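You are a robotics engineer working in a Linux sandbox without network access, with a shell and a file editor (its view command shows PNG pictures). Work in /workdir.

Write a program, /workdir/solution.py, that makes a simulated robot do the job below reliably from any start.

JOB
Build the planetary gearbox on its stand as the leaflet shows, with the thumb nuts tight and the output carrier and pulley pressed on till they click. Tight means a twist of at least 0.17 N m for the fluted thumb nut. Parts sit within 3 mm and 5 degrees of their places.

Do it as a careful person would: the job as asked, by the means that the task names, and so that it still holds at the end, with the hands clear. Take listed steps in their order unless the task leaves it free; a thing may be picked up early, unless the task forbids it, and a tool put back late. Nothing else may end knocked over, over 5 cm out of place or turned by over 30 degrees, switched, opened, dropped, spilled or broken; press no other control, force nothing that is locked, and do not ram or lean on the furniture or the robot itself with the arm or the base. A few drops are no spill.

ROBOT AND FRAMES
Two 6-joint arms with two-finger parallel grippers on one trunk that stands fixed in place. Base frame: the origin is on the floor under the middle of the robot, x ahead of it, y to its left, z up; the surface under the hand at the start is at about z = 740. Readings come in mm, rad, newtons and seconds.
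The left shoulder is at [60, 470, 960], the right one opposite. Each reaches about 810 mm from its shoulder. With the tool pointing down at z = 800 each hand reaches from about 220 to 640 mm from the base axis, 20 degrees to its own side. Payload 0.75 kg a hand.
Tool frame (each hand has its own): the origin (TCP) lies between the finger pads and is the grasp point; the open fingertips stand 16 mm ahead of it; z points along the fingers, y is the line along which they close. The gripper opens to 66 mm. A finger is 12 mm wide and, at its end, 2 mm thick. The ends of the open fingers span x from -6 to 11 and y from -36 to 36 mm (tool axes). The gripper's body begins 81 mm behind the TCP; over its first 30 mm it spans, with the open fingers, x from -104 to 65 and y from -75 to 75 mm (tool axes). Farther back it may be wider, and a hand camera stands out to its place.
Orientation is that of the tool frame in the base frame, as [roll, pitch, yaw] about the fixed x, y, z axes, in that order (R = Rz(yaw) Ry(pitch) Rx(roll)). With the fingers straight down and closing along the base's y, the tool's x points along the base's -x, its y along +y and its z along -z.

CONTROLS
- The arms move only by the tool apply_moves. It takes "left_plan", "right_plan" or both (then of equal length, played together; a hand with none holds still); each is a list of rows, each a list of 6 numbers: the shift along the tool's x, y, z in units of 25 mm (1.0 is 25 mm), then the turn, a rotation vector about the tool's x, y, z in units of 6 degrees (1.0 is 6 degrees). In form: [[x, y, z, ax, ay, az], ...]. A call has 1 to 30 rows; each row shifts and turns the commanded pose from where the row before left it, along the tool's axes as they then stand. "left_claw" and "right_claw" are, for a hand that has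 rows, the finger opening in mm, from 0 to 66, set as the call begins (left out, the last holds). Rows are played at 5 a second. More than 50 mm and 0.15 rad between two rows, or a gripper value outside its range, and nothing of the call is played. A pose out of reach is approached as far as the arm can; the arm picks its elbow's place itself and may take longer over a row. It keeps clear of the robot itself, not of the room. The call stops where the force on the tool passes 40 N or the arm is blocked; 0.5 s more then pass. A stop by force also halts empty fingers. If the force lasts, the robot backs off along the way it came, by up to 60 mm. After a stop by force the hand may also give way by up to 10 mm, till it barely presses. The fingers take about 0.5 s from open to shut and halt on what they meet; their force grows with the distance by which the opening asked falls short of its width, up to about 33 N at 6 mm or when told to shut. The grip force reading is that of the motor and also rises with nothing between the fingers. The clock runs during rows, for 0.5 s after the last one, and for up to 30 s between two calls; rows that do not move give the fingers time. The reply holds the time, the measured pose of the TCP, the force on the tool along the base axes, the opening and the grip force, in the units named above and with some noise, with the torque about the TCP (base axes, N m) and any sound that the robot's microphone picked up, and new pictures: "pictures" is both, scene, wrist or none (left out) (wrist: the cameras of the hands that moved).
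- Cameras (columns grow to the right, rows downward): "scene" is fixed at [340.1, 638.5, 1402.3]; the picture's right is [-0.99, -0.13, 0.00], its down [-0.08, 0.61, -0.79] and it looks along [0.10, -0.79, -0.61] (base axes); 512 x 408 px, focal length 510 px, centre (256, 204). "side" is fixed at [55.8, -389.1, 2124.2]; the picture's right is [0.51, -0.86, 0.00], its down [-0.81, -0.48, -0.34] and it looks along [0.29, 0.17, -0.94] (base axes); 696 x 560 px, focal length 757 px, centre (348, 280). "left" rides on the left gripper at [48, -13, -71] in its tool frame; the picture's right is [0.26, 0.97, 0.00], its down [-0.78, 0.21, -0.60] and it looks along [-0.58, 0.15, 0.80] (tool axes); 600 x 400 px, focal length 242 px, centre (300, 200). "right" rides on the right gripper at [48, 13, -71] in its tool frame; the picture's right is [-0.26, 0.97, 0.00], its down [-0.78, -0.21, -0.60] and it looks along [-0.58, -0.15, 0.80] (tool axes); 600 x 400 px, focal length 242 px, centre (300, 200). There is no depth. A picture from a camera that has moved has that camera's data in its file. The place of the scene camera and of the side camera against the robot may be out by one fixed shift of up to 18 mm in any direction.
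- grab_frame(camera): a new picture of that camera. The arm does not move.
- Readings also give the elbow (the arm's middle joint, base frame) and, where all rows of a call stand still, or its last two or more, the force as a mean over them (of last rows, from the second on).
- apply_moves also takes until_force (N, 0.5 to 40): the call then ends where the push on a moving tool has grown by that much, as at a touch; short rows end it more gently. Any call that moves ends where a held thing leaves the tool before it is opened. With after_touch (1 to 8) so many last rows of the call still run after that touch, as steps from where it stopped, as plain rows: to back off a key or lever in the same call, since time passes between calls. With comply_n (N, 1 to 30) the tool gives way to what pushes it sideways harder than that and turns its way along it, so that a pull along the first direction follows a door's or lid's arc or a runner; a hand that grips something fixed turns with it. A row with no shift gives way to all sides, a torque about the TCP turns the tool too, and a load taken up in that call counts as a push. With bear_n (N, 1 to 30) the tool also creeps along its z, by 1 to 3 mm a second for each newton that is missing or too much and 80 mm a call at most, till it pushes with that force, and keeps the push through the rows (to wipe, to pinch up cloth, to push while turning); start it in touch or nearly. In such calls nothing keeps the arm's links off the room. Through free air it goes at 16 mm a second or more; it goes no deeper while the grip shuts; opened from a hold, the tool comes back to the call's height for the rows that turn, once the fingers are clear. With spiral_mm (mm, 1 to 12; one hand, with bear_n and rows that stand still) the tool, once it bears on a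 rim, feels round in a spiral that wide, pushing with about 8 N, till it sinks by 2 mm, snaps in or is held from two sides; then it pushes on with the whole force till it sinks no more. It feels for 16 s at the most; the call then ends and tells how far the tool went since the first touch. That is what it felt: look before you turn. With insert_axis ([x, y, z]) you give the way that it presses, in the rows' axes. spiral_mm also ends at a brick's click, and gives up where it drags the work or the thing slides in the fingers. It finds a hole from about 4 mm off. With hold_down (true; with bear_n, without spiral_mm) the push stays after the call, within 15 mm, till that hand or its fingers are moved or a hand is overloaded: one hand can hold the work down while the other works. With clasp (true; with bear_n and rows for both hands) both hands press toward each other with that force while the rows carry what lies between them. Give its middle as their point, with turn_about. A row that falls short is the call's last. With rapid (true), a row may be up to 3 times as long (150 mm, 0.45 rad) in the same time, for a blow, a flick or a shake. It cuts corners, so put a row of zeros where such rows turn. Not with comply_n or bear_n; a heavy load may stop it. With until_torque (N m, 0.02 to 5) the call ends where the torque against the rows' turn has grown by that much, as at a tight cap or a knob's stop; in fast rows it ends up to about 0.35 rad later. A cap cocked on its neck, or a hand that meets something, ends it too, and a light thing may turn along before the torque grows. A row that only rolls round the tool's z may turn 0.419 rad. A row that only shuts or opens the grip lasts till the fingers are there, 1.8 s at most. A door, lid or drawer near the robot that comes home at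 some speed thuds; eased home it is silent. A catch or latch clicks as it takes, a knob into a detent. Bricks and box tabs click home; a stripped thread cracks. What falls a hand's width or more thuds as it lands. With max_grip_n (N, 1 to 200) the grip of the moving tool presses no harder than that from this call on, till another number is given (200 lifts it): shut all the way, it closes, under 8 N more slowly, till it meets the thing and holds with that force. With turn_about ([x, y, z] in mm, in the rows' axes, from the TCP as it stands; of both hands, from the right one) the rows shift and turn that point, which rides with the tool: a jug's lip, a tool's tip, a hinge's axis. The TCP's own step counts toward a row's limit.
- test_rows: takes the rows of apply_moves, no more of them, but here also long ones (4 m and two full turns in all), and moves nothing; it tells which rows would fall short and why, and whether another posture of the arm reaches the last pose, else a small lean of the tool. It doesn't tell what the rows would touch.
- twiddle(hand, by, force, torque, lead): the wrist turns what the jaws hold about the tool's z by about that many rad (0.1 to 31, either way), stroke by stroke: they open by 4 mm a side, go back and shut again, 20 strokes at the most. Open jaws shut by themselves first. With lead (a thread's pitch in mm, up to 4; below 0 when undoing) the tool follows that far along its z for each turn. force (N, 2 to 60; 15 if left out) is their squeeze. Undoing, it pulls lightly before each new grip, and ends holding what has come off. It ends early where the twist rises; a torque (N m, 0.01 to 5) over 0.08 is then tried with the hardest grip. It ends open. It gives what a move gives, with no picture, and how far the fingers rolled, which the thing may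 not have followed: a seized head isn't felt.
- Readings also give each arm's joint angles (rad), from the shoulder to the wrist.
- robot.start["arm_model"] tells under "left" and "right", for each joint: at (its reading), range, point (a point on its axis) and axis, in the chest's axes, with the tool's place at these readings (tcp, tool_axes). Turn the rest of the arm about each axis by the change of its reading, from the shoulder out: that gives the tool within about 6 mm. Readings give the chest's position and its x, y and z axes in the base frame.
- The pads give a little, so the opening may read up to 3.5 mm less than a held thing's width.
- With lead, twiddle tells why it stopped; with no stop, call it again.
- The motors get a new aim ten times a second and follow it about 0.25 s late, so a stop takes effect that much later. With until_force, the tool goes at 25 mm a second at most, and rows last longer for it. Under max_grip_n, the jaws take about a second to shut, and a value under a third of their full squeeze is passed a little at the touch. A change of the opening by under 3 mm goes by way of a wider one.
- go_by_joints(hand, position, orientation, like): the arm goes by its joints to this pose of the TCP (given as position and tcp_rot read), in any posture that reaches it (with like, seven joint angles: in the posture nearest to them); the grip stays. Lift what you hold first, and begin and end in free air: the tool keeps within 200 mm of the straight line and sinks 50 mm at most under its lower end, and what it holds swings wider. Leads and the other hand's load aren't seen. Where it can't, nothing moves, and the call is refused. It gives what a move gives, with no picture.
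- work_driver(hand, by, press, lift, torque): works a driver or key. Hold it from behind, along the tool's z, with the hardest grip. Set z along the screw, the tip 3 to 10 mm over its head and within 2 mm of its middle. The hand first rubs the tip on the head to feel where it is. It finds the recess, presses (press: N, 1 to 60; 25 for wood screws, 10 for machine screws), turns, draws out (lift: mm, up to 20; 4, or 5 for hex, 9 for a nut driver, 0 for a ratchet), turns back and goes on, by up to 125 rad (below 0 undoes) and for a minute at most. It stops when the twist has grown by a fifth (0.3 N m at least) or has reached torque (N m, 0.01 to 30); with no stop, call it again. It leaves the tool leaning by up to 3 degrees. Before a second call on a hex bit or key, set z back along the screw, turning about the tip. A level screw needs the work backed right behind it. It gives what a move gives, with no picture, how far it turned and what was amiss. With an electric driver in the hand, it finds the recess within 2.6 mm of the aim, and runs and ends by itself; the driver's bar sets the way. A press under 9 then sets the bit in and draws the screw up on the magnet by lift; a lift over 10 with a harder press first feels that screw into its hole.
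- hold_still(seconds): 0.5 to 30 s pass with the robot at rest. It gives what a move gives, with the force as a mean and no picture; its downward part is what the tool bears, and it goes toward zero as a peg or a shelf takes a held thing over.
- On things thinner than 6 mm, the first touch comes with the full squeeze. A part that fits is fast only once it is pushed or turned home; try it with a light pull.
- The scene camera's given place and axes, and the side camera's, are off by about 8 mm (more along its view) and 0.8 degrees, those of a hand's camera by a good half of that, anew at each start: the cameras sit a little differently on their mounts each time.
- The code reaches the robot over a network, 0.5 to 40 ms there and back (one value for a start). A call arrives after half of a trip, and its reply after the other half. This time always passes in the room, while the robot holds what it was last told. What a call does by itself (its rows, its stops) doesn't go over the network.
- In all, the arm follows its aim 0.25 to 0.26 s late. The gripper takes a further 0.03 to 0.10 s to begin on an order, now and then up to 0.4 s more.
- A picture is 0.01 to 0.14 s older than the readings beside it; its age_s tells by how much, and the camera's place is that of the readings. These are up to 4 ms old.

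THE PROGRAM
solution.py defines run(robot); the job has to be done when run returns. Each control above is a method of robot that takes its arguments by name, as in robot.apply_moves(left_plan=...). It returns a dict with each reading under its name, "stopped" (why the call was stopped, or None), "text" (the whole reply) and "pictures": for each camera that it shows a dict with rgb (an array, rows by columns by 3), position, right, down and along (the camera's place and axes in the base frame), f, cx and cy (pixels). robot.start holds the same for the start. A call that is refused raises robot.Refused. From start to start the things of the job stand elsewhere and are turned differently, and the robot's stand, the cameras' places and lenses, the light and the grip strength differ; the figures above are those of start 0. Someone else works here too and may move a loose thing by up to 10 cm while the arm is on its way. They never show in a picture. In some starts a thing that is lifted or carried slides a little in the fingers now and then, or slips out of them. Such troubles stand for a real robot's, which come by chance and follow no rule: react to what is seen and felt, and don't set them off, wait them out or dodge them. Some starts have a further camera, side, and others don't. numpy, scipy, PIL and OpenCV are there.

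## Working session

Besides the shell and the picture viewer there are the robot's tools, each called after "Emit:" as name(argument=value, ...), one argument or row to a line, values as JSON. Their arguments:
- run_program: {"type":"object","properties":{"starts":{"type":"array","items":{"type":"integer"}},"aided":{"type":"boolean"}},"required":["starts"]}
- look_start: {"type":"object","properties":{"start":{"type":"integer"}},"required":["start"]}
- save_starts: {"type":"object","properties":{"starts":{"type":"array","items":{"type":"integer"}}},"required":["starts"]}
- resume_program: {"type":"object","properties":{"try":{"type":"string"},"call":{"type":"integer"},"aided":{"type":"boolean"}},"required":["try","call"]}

Start 0 reads:
clock: 0.0
left_position: [286.5, -18.7, 992.6]
left_tcp_rot: [3.126, -0.01, 3.136]
left_contact_force: [0.3, -0.2, 0.8]
left_torque: [0.06, 0.03, -0.03]
left_finger_gap: 66.1
left_gripper_force: 0.1
left_joint angles: [1.136, 0.745, 0.0, 0.653, 0.003, 1.765, 1.129]
left_elbow: [164.0, 246.1, 1140.0]
right_position: [347.0, -335.4, 1037.5]
right_tcp_rot: [-3.138, -0.011, -3.14]
right_contact_force: [-0.2, 0.8, -0.6]
right_torque: [0.01, -0.01, 0.0]
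right_finger_gap: 66.1
right_gripper_force: 0.1
right_joint angles: [0.438, -0.129, 0.0, 1.792, 0.002, 1.491, 0.435]
right_elbow: [79.0, -461.2, 1265.0]
chest position: [-0.0, 0.0, 960.0]
chest axes: [[1.0, 0.0, 0.0], [0.0, 1.0, 0.0], [0.0, 0.0, 1.0]]
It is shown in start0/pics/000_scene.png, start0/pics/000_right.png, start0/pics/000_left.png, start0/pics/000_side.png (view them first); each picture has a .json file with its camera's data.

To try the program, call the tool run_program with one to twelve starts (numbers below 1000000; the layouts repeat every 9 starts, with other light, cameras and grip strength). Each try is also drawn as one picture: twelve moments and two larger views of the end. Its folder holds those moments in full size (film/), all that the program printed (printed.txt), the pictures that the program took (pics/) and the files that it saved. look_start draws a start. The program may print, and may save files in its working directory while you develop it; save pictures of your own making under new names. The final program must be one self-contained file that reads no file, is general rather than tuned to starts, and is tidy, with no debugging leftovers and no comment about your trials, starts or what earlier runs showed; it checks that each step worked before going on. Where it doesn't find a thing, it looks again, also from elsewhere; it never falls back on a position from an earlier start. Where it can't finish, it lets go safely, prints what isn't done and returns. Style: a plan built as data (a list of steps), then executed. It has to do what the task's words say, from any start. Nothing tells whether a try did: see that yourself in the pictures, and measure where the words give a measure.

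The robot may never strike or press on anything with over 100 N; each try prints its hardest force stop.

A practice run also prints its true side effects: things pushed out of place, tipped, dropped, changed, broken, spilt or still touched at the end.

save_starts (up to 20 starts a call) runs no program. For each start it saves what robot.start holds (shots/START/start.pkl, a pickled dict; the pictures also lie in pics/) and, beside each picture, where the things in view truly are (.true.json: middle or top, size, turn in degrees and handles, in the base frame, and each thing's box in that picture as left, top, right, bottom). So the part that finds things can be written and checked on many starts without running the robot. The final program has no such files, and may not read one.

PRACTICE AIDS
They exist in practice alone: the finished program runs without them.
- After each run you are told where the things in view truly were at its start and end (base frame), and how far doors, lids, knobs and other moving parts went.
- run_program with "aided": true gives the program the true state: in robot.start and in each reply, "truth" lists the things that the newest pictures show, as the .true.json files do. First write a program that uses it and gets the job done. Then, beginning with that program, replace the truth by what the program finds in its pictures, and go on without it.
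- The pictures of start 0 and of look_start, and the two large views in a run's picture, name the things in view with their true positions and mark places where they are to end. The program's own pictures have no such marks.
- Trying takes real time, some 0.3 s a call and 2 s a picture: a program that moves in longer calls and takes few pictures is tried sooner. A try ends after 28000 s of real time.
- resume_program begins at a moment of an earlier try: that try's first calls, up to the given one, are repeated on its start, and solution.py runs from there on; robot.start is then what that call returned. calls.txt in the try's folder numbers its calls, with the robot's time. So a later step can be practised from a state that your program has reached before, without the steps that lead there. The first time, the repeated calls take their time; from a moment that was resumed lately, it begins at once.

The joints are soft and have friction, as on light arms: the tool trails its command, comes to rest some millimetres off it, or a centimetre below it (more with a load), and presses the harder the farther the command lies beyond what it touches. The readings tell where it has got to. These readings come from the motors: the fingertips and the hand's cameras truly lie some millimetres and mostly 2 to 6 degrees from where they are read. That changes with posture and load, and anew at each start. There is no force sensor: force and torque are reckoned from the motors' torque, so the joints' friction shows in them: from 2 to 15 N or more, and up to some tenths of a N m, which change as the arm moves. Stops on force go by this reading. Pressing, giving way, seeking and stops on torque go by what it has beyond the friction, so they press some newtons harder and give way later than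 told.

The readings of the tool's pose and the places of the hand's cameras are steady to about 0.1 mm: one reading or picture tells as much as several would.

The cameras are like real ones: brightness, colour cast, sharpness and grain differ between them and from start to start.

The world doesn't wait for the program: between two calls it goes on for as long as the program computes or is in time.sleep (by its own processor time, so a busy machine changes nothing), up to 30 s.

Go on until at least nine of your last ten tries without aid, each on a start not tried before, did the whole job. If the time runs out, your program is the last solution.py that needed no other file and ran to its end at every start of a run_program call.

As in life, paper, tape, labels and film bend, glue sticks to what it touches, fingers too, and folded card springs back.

```bash
cd /workdir; ls -laR . | head -50; cat start0/pics/*.json; nproc; free -g; python3 -V
```

```text
.:
total 16
drwxr-xr-x  4 agent agent 4096 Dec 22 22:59 .
drwxr-xr-x 22 root  root  4096 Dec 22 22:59 ..
drwxr-xr-x  2 agent agent 4096 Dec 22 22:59 pics
drwxr-xr-x  3 agent agent 4096 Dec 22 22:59 start0

./pics:
total 8
drwxr-xr-x 2 agent agent 4096 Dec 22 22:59 .
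drwxr-xr-x 4 agent agent 4096 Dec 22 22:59 ..

./start0:
total 12
drwxr-xr-x 3 agent agent 4096 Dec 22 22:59 .
drwxr-xr-x 4 agent agent 4096 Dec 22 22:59 ..
drwxr-xr-x 2 agent agent 4096 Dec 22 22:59 pics

./start0/pics:
total 1568
drwxr-xr-x 2 agent agent   4096 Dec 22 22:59 .
drwxr-xr-x 3 agent agent   4096 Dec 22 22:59 ..
-rw-r--r-- 1 agent agent    195 Jan  1  1970 000_left.json
-rw-r--r-- 1 agent agent 363684 Jan  1  1970 000_left.png
-rw-r--r-- 1 agent agent    199 Jan  1  1970 000_right.json
-rw-r--r-- 1 agent agent 350841 Jan  1  1970 000_right.png
-rw-r--r-- 1 agent agent    196 Jan  1  1970 000_scene.json
-rw-r--r-- 1 agent agent 333154 Jan  1  1970 000_scene.png
-rw-r--r-- 1 agent agent    196 Jan  1  1970 000_side.json
-rw-r--r-- 1 agent agent 526679 Jan  1  1970 000_side.png
{"position": [238.5, -31.7, 1063.8], "right": [-0.251, 0.9678, 0.0164], "down": [0.7828, 0.1931, 0.5915], "along": [0.5694, 0.1613, -0.8061], "f": 241.8, "cx": 300.0, "cy": 200.0, "age_s": 0.114}{"position": [300.8, -322.2, 1108.5], "right": [0.2538, 0.9672, -0.0079], "down": [0.7831, -0.2007, 0.5888], "along": [0.5679, -0.1556, -0.8082], "f": 241.8, "cx": 300.0, "cy": 200.0, "age_s": 0.112}{"position": [340.1, 638.5, 1402.3], "right": [-0.9918, -0.128, 0.0], "down": [-0.0782, 0.6058, -0.7918], "along": [0.1013, -0.7852, -0.6108], "f": 510.1, "cx": 256.0, "cy": 204.0, "age_s": 0.113}{"position": [55.8, -389.1, 2124.2], "right": [0.5122, -0.8589, 0.0], "down": [-0.8086, -0.4822, -0.3371], "along": [0.2895, 0.1727, -0.9415], "f": 757.3, "cx": 348.0, "cy": 280.0, "age_s": 0.102}2
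               total        used        free      shared  buff/cache   available
Mem:               3           0           3           0           0           3
Swap:              0           0           0
Python 3.13.15
```

View /workdir/start0/pics/000_scene.png

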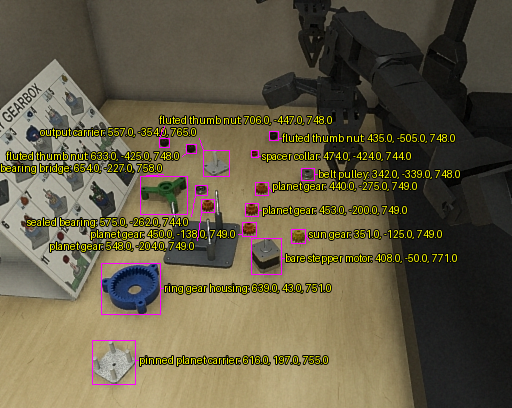

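View /workdir/start0/pics/000_right.png

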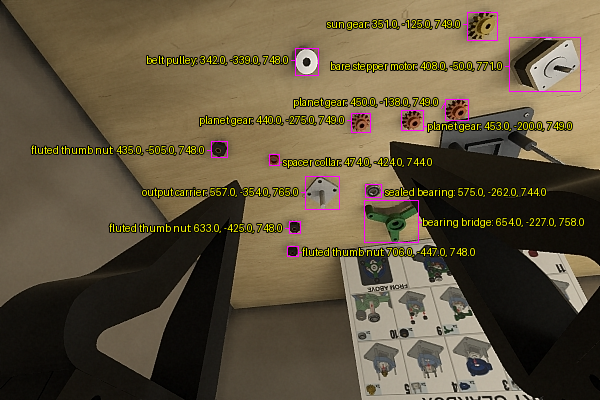

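View /workdir/start0/pics/000_left.png

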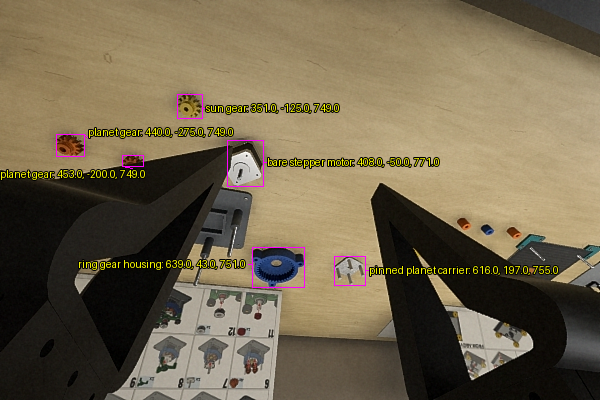

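View /workdir/start0/pics/000_side.png

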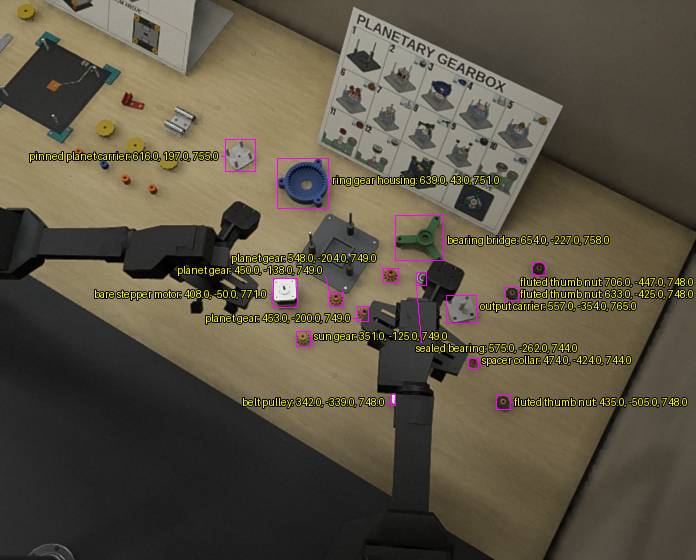

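Emit:
save_starts(
  starts=[0,1,2,3,4,5,6,7,8,9,10,11,12,13,14,15,16,17],
)

```text
shots/0: start.pkl, pics/000_scene.true.json, pics/000_right.true.json, pics/000_left.true.json, pics/000_side.true.json
shots/1: start.pkl, pics/000_scene.true.json, pics/000_right.true.json, pics/000_left.true.json, pics/000_side.true.json
shots/2: start.pkl, pics/000_scene.true.json, pics/000_right.true.json, pics/000_left.true.json, pics/000_side.true.json
shots/3: start.pkl, pics/000_scene.true.json, pics/000_right.true.json, pics/000_left.true.json, pics/000_side.true.json
shots/4: start.pkl, pics/000_scene.true.json, pics/000_right.true.json, pics/000_left.true.json, pics/000_side.true.json
shots/5: start.pkl, pics/000_scene.true.json, pics/000_right.true.json, pics/000_left.true.json, pics/000_side.true.json
shots/6: start.pkl, pics/000_scene.true.json, pics/000_right.true.json, pics/000_left.true.json, pics/000_side.true.json
shots/7: start.pkl, pics/000_scene.true.json, pics/000_right.true.json, pics/000_left.true.json, pics/000_side.true.json
shots/8: start.pkl, pics/000_scene.true.json, pics/000_right.true.json, pics/000_left.true.json, pics/000_side.true.json
shots/9: start.pkl, pics/000_scene.true.json, pics/000_right.true.json, pics/000_left.true.json, pics/000_side.true.json
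shots/10: start.pkl, pics/000_scene.true.json, pics/000_right.true.json, pics/000_left.true.json, pics/000_side.true.json
shots/11: start.pkl, pics/000_scene.true.json, pics/000_right.true.json, pics/000_left.true.json, pics/000_side.true.json
shots/12: start.pkl, pics/000_scene.true.json, pics/000_right.true.json, pics/000_left.true.json, pics/000_side.true.json
shots/13: start.pkl, pics/000_scene.true.json, pics/000_right.true.json, pics/000_left.true.json, pics/000_side.true.json
shots/14: start.pkl, pics/000_scene.true.json, pics/000_right.true.json, pics/000_left.true.json, pics/000_side.true.json
shots/15: start.pkl, pics/000_scene.true.json, pics/000_right.true.json, pics/000_left.true.json, pics/000_side.true.json
shots/16: start.pkl, pics/000_scene.true.json, pics/000_right.true.json, pics/000_left.true.json, pics/000_side.true.json
shots/17: start.pkl, pics/000_scene.true.json, pics/000_right.true.json, pics/000_left.true.json, pics/000_side.true.json
```

Emit:
look_start(
  start=1,
)

```text
clock: 0.0
left_position: [351.6, -3.5, 992.2]
left_tcp_rot: [3.128, -0.008, 3.136]
left_contact_force: [-1.3, 0.4, 0.0]
left_torque: [-0.04, -0.04, -0.01]
left_finger_gap: 66.0
left_gripper_force: 0.0
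left_joint angles: [1.019, 0.944, 0.0, 0.272, 0.0, 1.943, 1.012]
left_elbow: [206.1, 232.9, 1088.0]
right_position: [384.4, -403.5, 1084.7]
right_tcp_rot: [-3.136, -0.012, -3.142]
right_contact_force: [0.6, 0.3, 0.2]
right_torque: [-0.01, 0.0, 0.04]
right_finger_gap: 66.0
right_gripper_force: 0.1
right_joint angles: [0.204, -0.082, 0.0, 1.585, -0.002, 1.653, 0.202]
right_elbow: [94.0, -463.1, 1264.0]
chest position: [0.1, 0.1, 960.0]
chest axes: [[1.0, 0.0, 0.0], [0.0, 1.0, 0.0], [0.0, 0.0, 1.0]]
pictures: runs/002_start1/pics/000_scene.png, runs/002_start1/pics/000_right.png, runs/002_start1/pics/000_left.png, runs/002_start1/pics/000_side.png
```

```bash
cd /workdir; ls shots/0 shots/0/pics; cat shots/0/pics/000_side.true.json; echo; python3 -c "
import pickle
s=pickle.load(open('shots/0/start.pkl','rb'))
for k,v in s.items():
    if k!='pictures': print(k, repr(v))
for k,v in s['pictures'].items(): print(k,{a:b for a,b in v.items() if a!='rgb'})
"; pip list 2>/dev/null; which gcc g++ cc
```

```text
shots/0:
pics
start.pkl

shots/0/pics:
000_left.json
000_left.png
000_left.true.json
000_right.json
000_right.png
000_right.true.json
000_scene.json
000_scene.png
000_scene.true.json
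000_side.json
000_side.png
000_side.true.json
{"time_s": 0.0, "things": [{"name": "sun gear", "centre": [351.0, -125.0, 749.0], "size": [27.0, 27.0, 19.0], "yaw": -113.0, "tilt": 0, "foot_top_z": [740.0, 759.0], "box": [296, 331, 310, 346]}, {"name": "bare stepper motor", "centre": [408.0, -50.0, 771.0], "size": [42.0, 42.0, 62.0], "yaw": -55.0, "tilt": 0, "foot_top_z": [740.0, 802.0], "box": [273, 278, 297, 307]}, {"name": "ring gear housing", "centre": [639.0, 43.0, 751.0], "size": [103.0, 102.0, 21.0], "yaw": -88.0, "tilt": 0, "foot_top_z": [740.0, 761.0], "box": [277, 158, 328, 208]}, {"name": "pinned planet carrier", "centre": [616.0, 197.0, 755.0], "size": [63.0, 63.0, 31.0], "yaw": -69.0, "tilt": 0, "foot_top_z": [740.0, 771.0], "box": [225, 139, 255, 171]}, {"name": "bearing bridge", "centre": [654.0, -227.0, 758.0], "size": [103.0, 91.0, 36.0], "yaw": -88.0, "tilt": 0, "foot_top_z": [740.0, 776.0], "box": [395, 215, 443, 260]}, {"name": "sealed bearing", "centre": [575.0, -262.0, 744.0], "size": [26.0, 26.0, 8.0], "yaw": -115.0, "tilt": 0, "foot_top_z": [740.0, 748.0], "box": [416, 272, 426, 285]}, {"name": "spacer collar", "centre": [474.0, -424.0, 744.0], "size": [17.0, 17.0, 8.0], "yaw": -96.0, "tilt": 0, "foot_top_z": [740.0, 748.0], "box": [468, 358, 478, 368]}, {"name": "planet gear", "centre": [453.0, -200.0, 749.0], "size": [27.0, 27.0, 19.0], "yaw": 68.0, "tilt": 0, "foot_top_z": [740.0, 759.0], "box": [357, 306, 368, 321]}, {"name": "planet gear", "centre": [440.0, -275.0, 749.0], "size": [27.0, 27.0, 19.0], "yaw": 150.0, "tilt": 0, "foot_top_z": [740.0, 759.0]}, {"name": "planet gear", "centre": [450.0, -138.0, 749.0], "size": [27.0, 27.0, 19.0], "yaw": 18.0, "tilt": 0, "foot_top_z": [740.0, 759.0], "box": [329, 292, 343, 306]}, {"name": "planet gear",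 "centre": [548.0, -204.0, 749.0], "size": [27.0, 27.0, 19.0], "yaw": 87.0, "tilt": 0, "foot_top_z": [740.0, 759.0], "box": [383, 268, 398, 282]}, {"name": "output carrier", "centre": [557.0, -354.0, 765.0], "size": [63.0, 63.0, 50.0], "yaw": -91.0, "tilt": 0, "foot_top_z": [740.0, 791.0], "box": [446, 295, 476, 323]}, {"name": "belt pulley", "centre": [342.0, -339.0, 748.0], "size": [28.0, 28.0, 16.0], "yaw": -108.0, "tilt": 0, "foot_top_z": [740.0, 756.0], "box": [391, 394, 395, 405]}, {"name": "fluted thumb nut", "centre": [633.0, -425.0, 748.0], "size": [24.0, 24.0, 15.0], "yaw": -78.0, "tilt": 0, "foot_top_z": [740.0, 755.0], "box": [505, 287, 518, 300]}, {"name": "fluted thumb nut", "centre": [706.0, -447.0, 748.0], "size": [24.0, 24.0, 15.0], "yaw": -114.0, "tilt": 0, "foot_top_z": [740.0, 755.0], "box": [532, 262, 545, 275]}, {"name": "fluted thumb nut", "centre": [435.0, -505.0, 748.0], "size": [24.0, 24.0, 15.0], "yaw": -64.0, "tilt": 0, "foot_top_z": [740.0, 755.0], "box": [496, 395, 510, 409]}]}
stopped None
text 'clock: 0.0\nleft_position: [286.5, -18.7, 992.6]\nleft_tcp_rot: [3.126, -0.01, 3.136]\nleft_contact_force: [0.3, -0.2, 0.8]\nleft_torque: [0.06, 0.03, -0.03]\nleft_finger_gap: 66.1\nleft_gripper_force: 0.1\nleft_joint angles: [1.136, 0.745, 0.0, 0.653, 0.003, 1.765, 1.129]\nleft_elbow: [164.0, 246.1, 1140.0]\nright_position: [347.0, -335.4, 1037.5]\nright_tcp_rot: [-3.138, -0.011, -3.14]\nright_contact_force: [-0.2, 0.8, -0.6]\nright_torque: [0.01, -0.01, 0.0]\nright_finger_gap: 66.1\nright_gripper_force: 0.1\nright_joint angles: [0.438, -0.129, 0.0, 1.792, 0.002, 1.491, 0.435]\nright_elbow: [79.0, -461.2, 1265.0]\nchest position: [-0.0, 0.0, 960.0]\nchest axes: [[1.0, 0.0, 0.0], [0.0, 1.0, 0.0], [0.0, 0.0, 1.0]]'
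clock 0.0
left_position [286.5, -18.7, 992.6]
left_tcp_rot [3.126, -0.01, 3.136]
left_contact_force [0.3, -0.2, 0.8]
left_torque [0.06, 0.03, -0.03]
left_finger_gap 66.1
left_gripper_force 0.1
left_joint angles [1.136, 0.745, 0.0, 0.653, 0.003, 1.765, 1.129]
left_elbow [164.0, 246.1, 1140.0]
right_position [347.0, -335.4, 1037.5]
right_tcp_rot [-3.138, -0.011, -3.14]
right_contact_force [-0.2, 0.8, -0.6]
right_torque [0.01, -0.01, 0.0]
right_finger_gap 66.1
right_gripper_force 0.1
right_joint angles [0.438, -0.129, 0.0, 1.792, 0.002, 1.491, 0.435]
right_elbow [79.0, -461.2, 1265.0]
chest position [-0.0, 0.0, 960.0]
chest axes [[1.0, 0.0, 0.0], [0.0, 1.0, 0.0], [0.0, 0.0, 1.0]]
arm_model {'left': {'at': [1.13569, 0.74438, 0.0, 0.65206, 0.00314, 1.764, 1.12993], 'range': [[-3.05433, 3.05433], [-1.81514, 1.22173], [0.0, 0.0], [0.03491, 3.10669], [-3.05433, 3.05433], [-1.8326, 2.19911], [-3.05433, 3.05433]], 'point': [[60.0, 470.0, -48.1], [60.0, 470.0, 0.0], [60.0, 470.0, 0.0], [164.1, 246.0, 180.3], [247.2, 67.3, 215.0], [288.7, -22.0, 232.3], [287.5, -20.3, 127.6]], 'axis': [[0.0, 0.0, -1.0], [0.9068, 0.4215, 0.0], [0.0, 0.0, 0.0], [0.9068, 0.4215, 0.0], [-0.4151, 0.8931, -0.1734], [0.9071, 0.421, -0.0031], [0.0108, -0.0158, 0.9998]], 'slides': [False, False, False, False, False, False, False], 'tcp': [286.6, -18.8, 32.6], 'tool_axes': [[-0.9999, 0.0054, 0.0101], [0.0056, 0.9999, 0.0157], [-0.01, 0.0158, -0.9998]]}, 'right': {'at': [0.43755, -0.12846, 0.0, 1.7921, 0.00175, 1.49034, 0.43529], 'range': [[-3.05433, 3.05433], [-1.81514, 1.22173], [0.0, 0.0], [0.03491, 3.10669], [-3.05433, 3.05433], [-1.8326, 2.19911], [-3.05433, 3.05433]], 'point': [[60.0, -470.0, -48.0], [60.0, -470.0, 0.0], [60.0, -470.0, 0.0], [78.7, -461.2, 305.2], [259.1, -376.9, 286.6], [349.3, -334.7,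 277.3], [348.0, -335.1, 172.6]], 'axis': [[0.0, 0.0, 1.0], [-0.4238, 0.9058, 0.0], [0.0, 0.0, 0.0], [-0.4238, 0.9058, 0.0], [0.9019, 0.4219, -0.0927], [-0.4236, 0.9058, 0.0018], [-0.012, -0.0036, -0.9999]], 'slides': [False, False, False, False, False, False, False], 'tcp': [346.9, -335.4, 77.6], 'tool_axes': [[-0.9999, -0.0013, 0.0113], [-0.0014, 1.0, -0.0036], [-0.0112, -0.0036, -0.9999]]}}
scene {'position': array([ 340.1,  638.5, 1402.3]), 'right': array([-0.9918, -0.128 ,  0.    ]), 'down': array([-0.0782,  0.6058, -0.7918]), 'along': array([ 0.1013, -0.7852, -0.6108]), 'f': 510.1, 'cx': 256.0, 'cy': 204.0, 'age_s': 0.113}
right {'position': array([ 300.8, -322.2, 1108.5]), 'right': array([ 0.2538,  0.9672, -0.0079]), 'down': array([ 0.7831, -0.2007,  0.5888]), 'along': array([ 0.5679, -0.1556, -0.8082]), 'f': 241.8, 'cx': 300.0, 'cy': 200.0, 'age_s': 0.112}
left {'position': array([ 238.5,  -31.7, 1063.8]), 'right': array([-0.251 ,  0.9678,  0.0164]), 'down': array([0.7828, 0.1931, 0.5915]), 'along': array([ 0.5694,  0.1613, -0.8061]), 'f': 241.8, 'cx': 300.0, 'cy': 200.0, 'age_s': 0.114}
side {'position': array([  55.8, -389.1, 2124.2]), 'right': array([ 0.5122, -0.8589,  0.    ]), 'down': array([-0.8086, -0.4822, -0.3371]), 'along': array([ 0.2895,  0.1727, -0.9415]), 'f': 757.3, 'cx': 348.0, 'cy': 280.0, 'age_s': 0.102}which: no gcc in (/usr/local/sbin:/usr/local/bin:/usr/sbin:/usr/bin:/sbin:/bin)
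which: no g++ in (/usr/local/sbin:/usr/local/bin:/usr/sbin:/usr/bin:/sbin:/bin)
which: no cc in (/usr/local/sbin:/usr/local/bin:/usr/sbin:/usr/bin:/sbin:/bin)
```

View /workdir/runs/002_start1/pics/000_side.png

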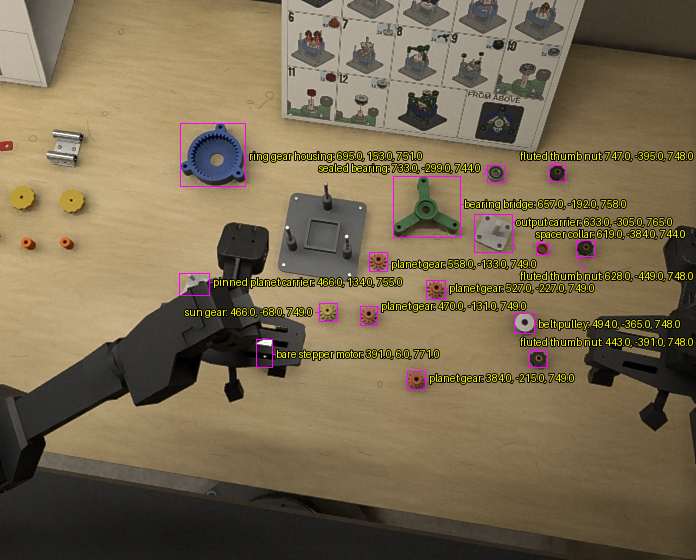

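```bash
cd /workdir; cat > truth.py <<'E'
import json,glob,pickle
def truth(s):
    out={}
    for f in glob.glob(f'shots/{s}/pics/*.true.json'):
        d=json.load(open(f))
        for t in d['things']:
            out[(t['name'],tuple(t['centre']))]=t
    return list(out.values())
if __name__=='__main__':
  for s in range(18):
    st=pickle.load(open(f'shots/{s}/start.pkl','rb'))
    print('---',s,list(st['pictures']),st['left_position'],st['right_position'],st['chest position'], [ (p['rgb'].shape,p['f']) for p in st['pictures'].values()])
    if s<10:
      for t in sorted(truth(s),key=lambda t:t['name']): print('   ',t['name'],t['centre'],t['size'],t['yaw'],t['foot_top_z'],{k:v for k,v in t.items() if k not in('name','centre','size','yaw','foot_top_z','box','tilt')})
E
python3 truth.py; python3 -c "
import numpy,scipy,cv2,PIL;print(numpy.__version__,scipy.__version__,cv2.__version__,PIL.__version__)
import matplotlib"
```

```text
--- 0 ['scene', 'right', 'left', 'side'] [286.5, -18.7, 992.6] [347.0, -335.4, 1037.5] [-0.0, 0.0, 960.0] [((408, 512, 3), 510.1), ((400, 600, 3), 241.8), ((400, 600, 3), 241.8), ((560, 696, 3), 757.3)]
    bare stepper motor [408.0, -50.0, 771.0] [42.0, 42.0, 62.0] -55.0 [740.0, 802.0] {}
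    bearing bridge [654.0, -227.0, 758.0] [103.0, 91.0, 36.0] -88.0 [740.0, 776.0] {}
    belt pulley [342.0, -339.0, 748.0] [28.0, 28.0, 16.0] -108.0 [740.0, 756.0] {}
    fluted thumb nut [633.0, -425.0, 748.0] [24.0, 24.0, 15.0] -78.0 [740.0, 755.0] {}
    fluted thumb nut [706.0, -447.0, 748.0] [24.0, 24.0, 15.0] -114.0 [740.0, 755.0] {}
    fluted thumb nut [435.0, -505.0, 748.0] [24.0, 24.0, 15.0] -64.0 [740.0, 755.0] {}
    output carrier [557.0, -354.0, 765.0] [63.0, 63.0, 50.0] -91.0 [740.0, 791.0] {}
    pinned planet carrier [616.0, 197.0, 755.0] [63.0, 63.0, 31.0] -69.0 [740.0, 771.0] {}
    planet gear [453.0, -200.0, 749.0] [27.0, 27.0, 19.0] 68.0 [740.0, 759.0] {}
    planet gear [440.0, -275.0, 749.0] [27.0, 27.0, 19.0] 150.0 [740.0, 759.0] {}
    planet gear [450.0, -138.0, 749.0] [27.0, 27.0, 19.0] 18.0 [740.0, 759.0] {}
    planet gear [548.0, -204.0, 749.0] [27.0, 27.0, 19.0] 87.0 [740.0, 759.0] {}
    ring gear housing [639.0, 43.0, 751.0] [103.0, 102.0, 21.0] -88.0 [740.0, 761.0] {}
    sealed bearing [575.0, -262.0, 744.0] [26.0, 26.0, 8.0] -115.0 [740.0, 748.0] {}
    spacer collar [474.0, -424.0, 744.0] [17.0, 17.0, 8.0] -96.0 [740.0, 748.0] {}
    sun gear [351.0, -125.0, 749.0] [27.0, 27.0, 19.0] -113.0 [740.0, 759.0] {}
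--- 1 ['scene', 'right', 'left', 'side'] [351.6, -3.5, 992.2] [384.4, -403.5, 1084.7] [0.1, 0.1, 960.0] [((408, 512, 3), 497.2), ((400, 600, 3), 241.8), ((400, 600, 3), 241.8), ((560, 696, 3), 680.6)]
    bare stepper motor [391.0, 6.0, 771.0] [42.0, 42.0, 62.0] -89.0 [740.0, 802.0] {}
    bearing bridge [657.0, -192.0, 758.0] [103.0, 91.0, 36.0] -79.0 [740.0, 776.0] {}
    belt pulley [494.0, -365.0, 748.0] [28.0, 28.0, 16.0] -61.0 [740.0, 756.0] {}
    fluted thumb nut [747.0, -395.0, 748.0] [24.0, 24.0, 15.0] -66.0 [740.0, 755.0] {}
    fluted thumb nut [628.0, -449.0, 748.0] [24.0, 24.0, 15.0] -123.0 [740.0, 755.0] {}
    fluted thumb nut [443.0, -391.0, 748.0] [24.0, 24.0, 15.0] -114.0 [740.0, 755.0] {}
    output carrier [633.0, -305.0, 765.0] [63.0, 63.0, 50.0] -61.0 [740.0, 791.0] {}
    pinned planet carrier [466.0, 134.0, 755.0] [63.0, 63.0, 31.0] -54.0 [740.0, 771.0] {}
    planet gear [470.0, -131.0, 749.0] [27.0, 27.0, 19.0] 84.0 [740.0, 759.0] {}
    planet gear [384.0, -215.0, 749.0] [27.0, 27.0, 19.0] 109.0 [740.0, 759.0] {}
    planet gear [558.0, -133.0, 749.0] [27.0, 27.0, 19.0] 38.0 [740.0, 759.0] {}
    planet gear [527.0, -227.0, 749.0] [27.0, 27.0, 19.0] 108.0 [740.0, 759.0] {}
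    ring gear housing [695.0, 153.0, 751.0] [103.0, 102.0, 21.0] -89.0 [740.0, 761.0] {}
    sealed bearing [733.0, -299.0, 744.0] [26.0, 26.0, 8.0] -114.0 [740.0, 748.0] {}
    spacer collar [619.0, -384.0, 744.0] [17.0, 17.0, 8.0] -124.0 [740.0, 748.0] {}
    sun gear [466.0, -68.0, 749.0] [27.0, 27.0, 19.0] -94.0 [740.0, 759.0] {}
--- 2 ['scene', 'right', 'left', 'side'] [351.7, 18.8, 992.4] [339.1, -362.5, 1083.7] [-0.2, 0.1, 959.9] [((408, 512, 3), 452.6), ((400, 600, 3), 241.8), ((400, 600, 3), 241.8), ((560, 696, 3), 573.7)]
    bare stepper motor [526.0, 107.0, 771.0] [42.0, 42.0, 62.0] -113.0 [740.0, 802.0] {}
    bearing bridge [688.0, -173.0, 758.0] [103.0, 91.0, 36.0] -95.0 [740.0, 776.0] {}
    belt pulley [430.0, -365.0, 748.0] [28.0, 28.0, 16.0] -122.0 [740.0, 756.0] {}
    fluted thumb nut [718.0, -396.0, 748.0] [24.0, 24.0, 15.0] -96.0 [740.0, 755.0] {}
    fluted thumb nut [616.0, -469.0, 748.0] [24.0, 24.0, 15.0] -59.0 [740.0, 755.0] {}
    fluted thumb nut [565.0, -412.0, 748.0] [24.0, 24.0, 15.0] -119.0 [740.0, 755.0] {}
    output carrier [595.0, -302.0, 765.0] [63.0, 63.0, 50.0] -56.0 [740.0, 791.0] {}
    pinned planet carrier [429.0, 160.0, 755.0] [63.0, 63.0, 31.0] -75.0 [740.0, 771.0] {}
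    planet gear [397.0, -201.0, 749.0] [27.0, 27.0, 19.0] 76.0 [740.0, 759.0] {}
    planet gear [502.0, -222.0, 749.0] [27.0, 27.0, 19.0] 137.0 [740.0, 759.0] {}
    planet gear [492.0, -123.0, 749.0] [27.0, 27.0, 19.0] 47.0 [740.0, 759.0] {}
    planet gear [603.0, -184.0, 749.0] [27.0, 27.0, 19.0] 72.0 [740.0, 759.0] {}
    ring gear housing [655.0, 83.0, 751.0] [103.0, 102.0, 21.0] -95.0 [740.0, 761.0] {}
    sealed bearing [684.0, -326.0, 744.0] [26.0, 26.0, 8.0] -104.0 [740.0, 748.0] {}
    spacer collar [614.0, -384.0, 744.0] [17.0, 17.0, 8.0] -105.0 [740.0, 748.0] {}
    sun gear [438.0, -141.0, 749.0] [27.0, 27.0, 19.0] -70.0 [740.0, 759.0] {}
--- 3 ['scene', 'right', 'left', 'side'] [288.1, -6.1, 1054.7] [309.8, -281.1, 1110.1] [0.1, -0.1, 960.0] [((408, 512, 3), 503.8), ((400, 600, 3), 241.8), ((400, 600, 3), 241.8), ((560, 696, 3), 708.8)]
    bare stepper motor [487.0, 75.0, 771.0] [42.0, 42.0, 62.0] -92.0 [740.0, 802.0] {}
    bearing bridge [684.0, -98.0, 758.0] [103.0, 91.0, 36.0] -108.0 [740.0, 776.0] {}
    belt pulley [437.0, -263.0, 748.0] [28.0, 28.0, 16.0] -107.0 [740.0, 756.0] {}
    fluted thumb nut [674.0, -320.0, 748.0] [24.0, 24.0, 15.0] -79.0 [740.0, 755.0] {}
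    fluted thumb nut [723.0, -402.0, 748.0] [24.0, 24.0, 15.0] -67.0 [740.0, 755.0] {}
    fluted thumb nut [533.0, -434.0, 748.0] [24.0, 24.0, 15.0] -119.0 [740.0, 755.0] {}
    output carrier [590.0, -305.0, 765.0] [63.0, 63.0, 50.0] -68.0 [740.0, 791.0] {}
    pinned planet carrier [424.0, 165.0, 755.0] [63.0, 63.0, 31.0] -106.0 [740.0, 771.0] {}
    planet gear [383.0, -115.0, 749.0] [27.0, 27.0, 19.0] 40.0 [740.0, 759.0] {}
    planet gear [379.0, -266.0, 749.0] [27.0, 27.0, 19.0] 111.0 [740.0, 759.0] {}
    planet gear [468.0, -73.0, 749.0] [27.0, 27.0, 19.0] -7.0 [740.0, 759.0] {}
    planet gear [473.0, -205.0, 749.0] [27.0, 27.0, 19.0] 101.0 [740.0, 759.0] {}
    ring gear housing [680.0, 121.0, 751.0] [103.0, 102.0, 21.0] -76.0 [740.0, 761.0] {}
    sealed bearing [703.0, -248.0, 744.0] [26.0, 26.0, 8.0] -57.0 [740.0, 748.0] {}
    spacer collar [600.0, -416.0, 744.0] [17.0, 17.0, 8.0] -52.0 [740.0, 748.0] {}
    sun gear [505.0, -155.0, 749.0] [27.0, 27.0, 19.0] -81.0 [740.0, 759.0] {}
--- 4 ['scene', 'right', 'left', 'side'] [287.6, -9.5, 992.8] [373.1, -321.0, 1106.1] [0.0, 0.1, 960.0] [((408, 512, 3), 438.7), ((400, 600, 3), 241.8), ((400, 600, 3), 241.8), ((560, 696, 3), 769.3)]
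    bare stepper motor [480.0, 69.0, 771.0] [42.0, 42.0, 62.0] -103.0 [740.0, 802.0] {}
    bearing bridge [658.0, -197.0, 758.0] [103.0, 91.0, 36.0] -96.0 [740.0, 776.0] {}
    belt pulley [418.0, -347.0, 748.0] [28.0, 28.0, 16.0] -111.0 [740.0, 756.0] {}
    fluted thumb nut [715.0, -377.0, 748.0] [24.0, 24.0, 15.0] -79.0 [740.0, 755.0] {}
    fluted thumb nut [598.0, -468.0, 748.0] [24.0, 24.0, 15.0] -84.0 [740.0, 755.0] {}
    fluted thumb nut [467.0, -428.0, 748.0] [24.0, 24.0, 15.0] -69.0 [740.0, 755.0] {}
    output carrier [585.0, -305.0, 765.0] [63.0, 63.0, 50.0] -60.0 [740.0, 791.0] {}
    pinned planet carrier [430.0, 209.0, 755.0] [63.0, 63.0, 31.0] -92.0 [740.0, 771.0] {}
    planet gear [444.0, -208.0, 749.0] [27.0, 27.0, 19.0] 103.0 [740.0, 759.0] {}
    planet gear [483.0, -315.0, 749.0] [27.0, 27.0, 19.0] 122.0 [740.0, 759.0] {}
    planet gear [498.0, -175.0, 749.0] [27.0, 27.0, 19.0] 32.0 [740.0, 759.0] {}
    planet gear [441.0, -128.0, 749.0] [27.0, 27.0, 19.0] 100.0 [740.0, 759.0] {}
    ring gear housing [659.0, 117.0, 751.0] [103.0, 102.0, 21.0] -94.0 [740.0, 761.0] {}
    sealed bearing [696.0, -285.0, 744.0] [26.0, 26.0, 8.0] -91.0 [740.0, 748.0] {}
    spacer collar [589.0, -415.0, 744.0] [17.0, 17.0, 8.0] -75.0 [740.0, 748.0] {}
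    sun gear [505.0, -64.0, 749.0] [27.0, 27.0, 19.0] -104.0 [740.0, 759.0] {}
--- 5 ['scene', 'right', 'left', 'side'] [351.4, 16.9, 992.6] [290.9, -201.0, 1099.2] [0.1, 0.0, 959.9] [((408, 512, 3), 511.5), ((400, 600, 3), 241.8), ((400, 600, 3), 241.8), ((560, 696, 3), 750.8)]
    bare stepper motor [444.0, 21.0, 771.0] [42.0, 42.0, 62.0] -74.0 [740.0, 802.0] {}
    bearing bridge [686.0, -221.0, 758.0] [103.0, 91.0, 36.0] -100.0 [740.0, 776.0] {}
    belt pulley [446.0, -273.0, 748.0] [28.0, 28.0, 16.0] -55.0 [740.0, 756.0] {}
    fluted thumb nut [699.0, -382.0, 748.0] [24.0, 24.0, 15.0] -63.0 [740.0, 755.0] {}
    fluted thumb nut [510.0, -397.0, 748.0] [24.0, 24.0, 15.0] -126.0 [740.0, 755.0] {}
    fluted thumb nut [455.0, -382.0, 748.0] [24.0, 24.0, 15.0] -51.0 [740.0, 755.0] {}
    output carrier [585.0, -305.0, 765.0] [63.0, 63.0, 50.0] -60.0 [740.0, 791.0] {}
    pinned planet carrier [519.0, 227.0, 755.0] [63.0, 63.0, 31.0] -92.0 [740.0, 771.0] {}
    planet gear [448.0, -152.0, 749.0] [27.0, 27.0, 19.0] 94.0 [740.0, 759.0] {}
    planet gear [504.0, -259.0, 749.0] [27.0, 27.0, 19.0] 102.0 [740.0, 759.0] {}
    planet gear [504.0, -160.0, 749.0] [27.0, 27.0, 19.0] 55.0 [740.0, 759.0] {}
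    planet gear [587.0, -192.0, 749.0] [27.0, 27.0, 19.0] 42.0 [740.0, 759.0] {}
    ring gear housing [654.0, 131.0, 751.0] [103.0, 102.0, 21.0] -105.0 [740.0, 761.0] {}
    sealed bearing [661.0, -320.0, 744.0] [26.0, 26.0, 8.0] -79.0 [740.0, 748.0] {}
    spacer collar [498.0, -313.0, 744.0] [17.0, 17.0, 8.0] -68.0 [740.0, 748.0] {}
    sun gear [501.0, -97.0, 749.0] [27.0, 27.0, 19.0] -72.0 [740.0, 759.0] {}
--- 6 ['scene', 'right', 'left', 'side'] [346.2, 64.9, 993.2] [394.9, -359.7, 1112.2] [0.1, -0.0, 960.1] [((408, 512, 3), 481.6), ((400, 600, 3), 241.8), ((400, 600, 3), 241.8), ((560, 696, 3), 622.6)]
    bare stepper motor [463.0, 24.0, 771.0] [42.0, 42.0, 62.0] -116.0 [740.0, 802.0] {}
    bearing bridge [675.0, -137.0, 758.0] [103.0, 91.0, 36.0] -114.0 [740.0, 776.0] {}
    belt pulley [408.0, -292.0, 748.0] [28.0, 28.0, 16.0] -56.0 [740.0, 756.0] {}
    fluted thumb nut [758.0, -291.0, 748.0] [24.0, 24.0, 15.0] -109.0 [740.0, 755.0] {}
    fluted thumb nut [671.0, -362.0, 748.0] [24.0, 24.0, 15.0] -84.0 [740.0, 755.0] {}
    fluted thumb nut [572.0, -390.0, 748.0] [24.0, 24.0, 15.0] -60.0 [740.0, 755.0] {}
    output carrier [585.0, -305.0, 765.0] [63.0, 63.0, 50.0] -60.0 [740.0, 791.0] {}
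    pinned planet carrier [455.0, 138.0, 755.0] [63.0, 63.0, 31.0] -66.0 [740.0, 771.0] {}
    planet gear [435.0, -224.0, 749.0] [27.0, 27.0, 19.0] 85.0 [740.0, 759.0] {}
    planet gear [481.0, -296.0, 749.0] [27.0, 27.0, 19.0] 166.0 [740.0, 759.0] {}
    planet gear [558.0, -169.0, 749.0] [27.0, 27.0, 19.0] 29.0 [740.0, 759.0] {}
    planet gear [452.0, -134.0, 749.0] [27.0, 27.0, 19.0] 103.0 [740.0, 759.0] {}
    ring gear housing [689.0, 139.0, 751.0] [103.0, 102.0, 21.0] -103.0 [740.0, 761.0] {}
    sealed bearing [703.0, -294.0, 744.0] [26.0, 26.0, 8.0] -60.0 [740.0, 748.0] {}
    spacer collar [497.0, -250.0, 744.0] [17.0, 17.0, 8.0] -55.0 [740.0, 748.0] {}
    sun gear [507.0, -106.0, 749.0] [27.0, 27.0, 19.0] -104.0 [740.0, 759.0] {}
--- 7 ['scene', 'right', 'left', 'side'] [285.0, 44.4, 1065.4] [369.4, -329.7, 1088.6] [-0.0, -0.0, 960.0] [((408, 512, 3), 512.2), ((400, 600, 3), 241.8), ((400, 600, 3), 241.8), ((560, 696, 3), 713.9)]
    bare stepper motor [411.0, -2.0, 771.0] [42.0, 42.0, 62.0] -62.0 [740.0, 802.0] {}
    bearing bridge [679.0, -167.0, 758.0] [103.0, 91.0, 36.0] -113.0 [740.0, 776.0] {}
    belt pulley [467.0, -370.0, 748.0] [28.0, 28.0, 16.0] -109.0 [740.0, 756.0] {}
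    fluted thumb nut [737.0, -401.0, 748.0] [24.0, 24.0, 15.0] -117.0 [740.0, 755.0] {}
    fluted thumb nut [657.0, -384.0, 748.0] [24.0, 24.0, 15.0] -110.0 [740.0, 755.0] {}
    fluted thumb nut [560.0, -394.0, 748.0] [24.0, 24.0, 15.0] -100.0 [740.0, 755.0] {}
    output carrier [579.0, -299.0, 765.0] [63.0, 63.0, 50.0] -88.0 [740.0, 791.0] {}
    pinned planet carrier [499.0, 187.0, 755.0] [63.0, 63.0, 31.0] -101.0 [740.0, 771.0] {}
    planet gear [471.0, -212.0, 749.0] [27.0, 27.0, 19.0] 80.0 [740.0, 759.0] {}
    planet gear [469.0, -284.0, 749.0] [27.0, 27.0, 19.0] 158.0 [740.0, 759.0] {}
    planet gear [482.0, -64.0, 749.0] [27.0, 27.0, 19.0] -15.0 [740.0, 759.0] {}
    planet gear [586.0, -163.0, 749.0] [27.0, 27.0, 19.0] 103.0 [740.0, 759.0] {}
    ring gear housing [657.0, 91.0, 751.0] [103.0, 102.0, 21.0] -85.0 [740.0, 761.0] {}
    sealed bearing [708.0, -278.0, 744.0] [26.0, 26.0, 8.0] -63.0 [740.0, 748.0] {}
    spacer collar [599.0, -412.0, 744.0] [17.0, 17.0, 8.0] -96.0 [740.0, 748.0] {}
    sun gear [441.0, -136.0, 749.0] [27.0, 27.0, 19.0] -93.0 [740.0, 759.0] {}
--- 8 ['scene', 'right', 'left', 'side'] [352.3, 1.0, 992.4] [326.4, -261.6, 1117.4] [-0.1, -0.0, 960.1] [((408, 512, 3), 400.6), ((400, 600, 3), 241.8), ((400, 600, 3), 241.8), ((560, 696, 3), 692.8)]
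    bare stepper motor [436.0, 22.0, 771.0] [42.0, 42.0, 62.0] -110.0 [740.0, 802.0] {}
    bearing bridge [674.0, -162.0, 758.0] [103.0, 91.0, 36.0] -100.0 [740.0, 776.0] {}
    belt pulley [416.0, -310.0, 748.0] [28.0, 28.0, 16.0] -114.0 [740.0, 756.0] {}
    fluted thumb nut [700.0, -259.0, 748.0] [24.0, 24.0, 15.0] -64.0 [740.0, 755.0] {}
    fluted thumb nut [743.0, -353.0, 748.0] [24.0, 24.0, 15.0] -86.0 [740.0, 755.0] {}
    fluted thumb nut [475.0, -411.0, 748.0] [24.0, 24.0, 15.0] -106.0 [740.0, 755.0] {}
    output carrier [597.0, -301.0, 765.0] [63.0, 63.0, 50.0] -53.0 [740.0, 791.0] {}
    pinned planet carrier [561.0, 208.0, 755.0] [63.0, 63.0, 31.0] -43.0 [740.0, 771.0] {}
    planet gear [404.0, -187.0, 749.0] [27.0, 27.0, 19.0] 40.0 [740.0, 759.0] {}
    planet gear [441.0, -251.0, 749.0] [27.0, 27.0, 19.0] 113.0 [740.0, 759.0] {}
    planet gear [544.0, -118.0, 749.0] [27.0, 27.0, 19.0] 22.0 [740.0, 759.0] {}
    planet gear [478.0, -153.0, 749.0] [27.0, 27.0, 19.0] 88.0 [740.0, 759.0] {}
    ring gear housing [630.0, 79.0, 751.0] [103.0, 102.0, 21.0] -88.0 [740.0, 761.0] {}
    sealed bearing [686.0, -329.0, 744.0] [26.0, 26.0, 8.0] -63.0 [740.0, 748.0] {}
    spacer collar [514.0, -340.0, 744.0] [17.0, 17.0, 8.0] -117.0 [740.0, 748.0] {}
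    sun gear [466.0, -81.0, 749.0] [27.0, 27.0, 19.0] -116.0 [740.0, 759.0] {}
--- 9 ['scene', 'right', 'left', 'side'] [351.5, 8.9, 992.2] [340.0, -312.0, 1035.6] [0.1, 0.1, 960.1] [((408, 512, 3), 482.6), ((400, 600, 3), 241.8), ((400, 600, 3), 241.8), ((560, 696, 3), 769.3)]
    bare stepper motor [408.0, -50.0, 771.0] [42.0, 42.0, 62.0] -55.0 [740.0, 802.0] {}
    bearing bridge [654.0, -227.0, 758.0] [103.0, 91.0, 36.0] -88.0 [740.0, 776.0] {}
    belt pulley [342.0, -339.0, 748.0] [28.0, 28.0, 16.0] -108.0 [740.0, 756.0] {}
    fluted thumb nut [633.0, -425.0, 748.0] [24.0, 24.0, 15.0] -78.0 [740.0, 755.0] {}
    fluted thumb nut [706.0, -447.0, 748.0] [24.0, 24.0, 15.0] -114.0 [740.0, 755.0] {}
    fluted thumb nut [435.0, -505.0, 748.0] [24.0, 24.0, 15.0] -64.0 [740.0, 755.0] {}
    output carrier [557.0, -354.0, 765.0] [63.0, 63.0, 50.0] -91.0 [740.0, 791.0] {}
    pinned planet carrier [616.0, 197.0, 755.0] [63.0, 63.0, 31.0] -69.0 [740.0, 771.0] {}
    planet gear [453.0, -200.0, 749.0] [27.0, 27.0, 19.0] 68.0 [740.0, 759.0] {}
    planet gear [440.0, -275.0, 749.0] [27.0, 27.0, 19.0] 150.0 [740.0, 759.0] {}
    planet gear [450.0, -138.0, 749.0] [27.0, 27.0, 19.0] 18.0 [740.0, 759.0] {}
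    planet gear [548.0, -204.0, 749.0] [27.0, 27.0, 19.0] 87.0 [740.0, 759.0] {}
    ring gear housing [639.0, 43.0, 751.0] [103.0, 102.0, 21.0] -88.0 [740.0, 761.0] {}
    sealed bearing [575.0, -262.0, 744.0] [26.0, 26.0, 8.0] -115.0 [740.0, 748.0] {}
    spacer collar [474.0, -424.0, 744.0] [17.0, 17.0, 8.0] -96.0 [740.0, 748.0] {}
    sun gear [351.0, -125.0, 749.0] [27.0, 27.0, 19.0] -113.0 [740.0, 759.0] {}
--- 10 ['scene', 'right', 'left', 'side'] [352.4, -0.5, 992.3] [349.2, -372.7, 1093.8] [0.1, 0.1, 959.9] [((408, 512, 3), 515.8), ((400, 600, 3), 241.8), ((400, 600, 3), 241.8), ((560, 696, 3), 581.2)]
--- 11 ['scene', 'right', 'left', 'side'] [287.4, -10.8, 992.4] [360.1, -305.4, 1060.0] [0.1, 0.0, 959.9] [((408, 512, 3), 560.5), ((400, 600, 3), 241.8), ((400, 600, 3), 241.8), ((560, 696, 3), 737.2)]
--- 12 ['scene', 'right', 'left', 'side'] [350.3, 36.7, 1013.6] [388.1, -336.1, 1040.8] [-0.0, 0.1, 960.0] [((408, 512, 3), 445.7), ((400, 600, 3), 241.8), ((400, 600, 3), 241.8), ((560, 696, 3), 571.2)]
--- 13 ['scene', 'right', 'left', 'side'] [352.5, 2.0, 992.6] [332.7, -309.6, 1089.7] [-0.1, -0.0, 959.9] [((408, 512, 3), 470.0), ((400, 600, 3), 241.8), ((400, 600, 3), 241.8), ((560, 696, 3), 607.2)]
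--- 14 ['scene', 'right', 'left', 'side'] [287.5, 20.6, 1066.1] [360.8, -353.9, 1092.5] [-0.0, 0.1, 959.9] [((408, 512, 3), 463.5), ((400, 600, 3), 241.8), ((400, 600, 3), 241.8), ((560, 696, 3), 652.1)]
--- 15 ['scene', 'right', 'left', 'side'] [282.9, 56.3, 1048.5] [434.1, -406.5, 1071.1] [0.2, 0.1, 960.2] [((408, 512, 3), 471.3), ((400, 600, 3), 241.8), ((400, 600, 3), 241.8), ((560, 696, 3), 564.2)]
--- 16 ['scene', 'right', 'left', 'side'] [351.5, 16.2, 992.3] [443.2, -369.1, 1018.9] [0.0, -0.1, 959.9] [((408, 512, 3), 426.8), ((400, 600, 3), 241.8), ((400, 600, 3), 241.8), ((560, 696, 3), 697.8)]
--- 17 ['scene', 'right', 'left', 'side'] [351.8, 19.0, 992.6] [297.4, -294.4, 1123.5] [0.1, -0.0, 960.0] [((408, 512, 3), 508.5), ((400, 600, 3), 241.8), ((400, 600, 3), 241.8), ((560, 696, 3), 769.3)]
2.3.5 1.16.1 4.12.0 12.3.0Traceback (most recent call last):
  File "<string>", line 3, in <module>
    import matplotlib
ModuleNotFoundError: No module named 'matplotlib'
```

```bash
cd /workdir; mkdir -p v; python3 -c "
import pickle,numpy as np
from PIL import Image
ims=[]
for s in range(9):
    st=pickle.load(open(f'shots/{s}/start.pkl','rb'))
    ims.append(st['pictures']['scene']['rgb'])
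    print(s,{k:(p['position'],p['along']) for k,p in st['pictures'].items() if k in('scene','side')})
Image.fromarray(np.vstack([np.hstack(ims[i*3:i*3+3]) for i in range(3)])).save('v/scenes.png')
ims=[]
for s in range(1,7):
    st=pickle.load(open(f'shots/{s}/start.pkl','rb'))
    ims.append(st['pictures']['side']['rgb'])
Image.fromarray(np.vstack([np.hstack(ims[i*3:i*3+3]) for i in range(2)])).save('v/sides.png')
"
```

```text
0 {'scene': (array([ 340.1,  638.5, 1402.3]), array([ 0.1013, -0.7852, -0.6108])), 'side': (array([  55.8, -389.1, 2124.2]), array([ 0.2895,  0.1727, -0.9415]))}
1 {'scene': (array([ 486.2,  609.4, 1365.7]), array([ 0.0731, -0.7994, -0.5964])), 'side': (array([ 268.9, -130.8, 1763.6]), array([ 0.2456,  0.0379, -0.9686]))}
2 {'scene': (array([ 659.9,  426.3, 1546. ]), array([-0.2767, -0.5674, -0.7756])), 'side': (array([ 314.2, -120.8, 1779.5]), array([ 0.1495,  0.0338, -0.9882]))}
3 {'scene': (array([ 288.2,  568.5, 1426.7]), array([ 0.2695, -0.6974, -0.6641])), 'side': (array([ 322. ,   17.3, 1781.6]), array([ 0.1976, -0.1165, -0.9733]))}
4 {'scene': (array([ 749.2,  424.4, 1536.5]), array([-0.376 , -0.5471, -0.7479])), 'side': (array([ 185.2,  221.1, 2066.4]), array([ 0.1857, -0.2602, -0.9475]))}
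5 {'scene': (array([ 664.7,  629.9, 1397.5]), array([-0.2368, -0.7439, -0.6249])), 'side': (array([ 276.1, -167.2, 1772.4]), array([ 0.2572,  0.1002, -0.9611]))}
6 {'scene': (array([ 380.4,  627.3, 1337. ]), array([ 0.1298, -0.836 , -0.5331])), 'side': (array([ 339.1,   77.8, 1747.1]), array([ 0.1016, -0.1605, -0.9818]))}
7 {'scene': (array([ 208.9,  510.4, 1523.4]), array([ 0.3021, -0.6297, -0.7157])), 'side': (array([ 168.3,  -44.4, 1768.4]), array([ 0.3367, -0.0834, -0.9379]))}
8 {'scene': (array([ 862.6, -472.6, 1609.2]), array([-0.3945,  0.3718, -0.8403])), 'side': (array([ 305.4, -349. , 1756. ]), array([ 0.2523,  0.2689, -0.9295]))}
```

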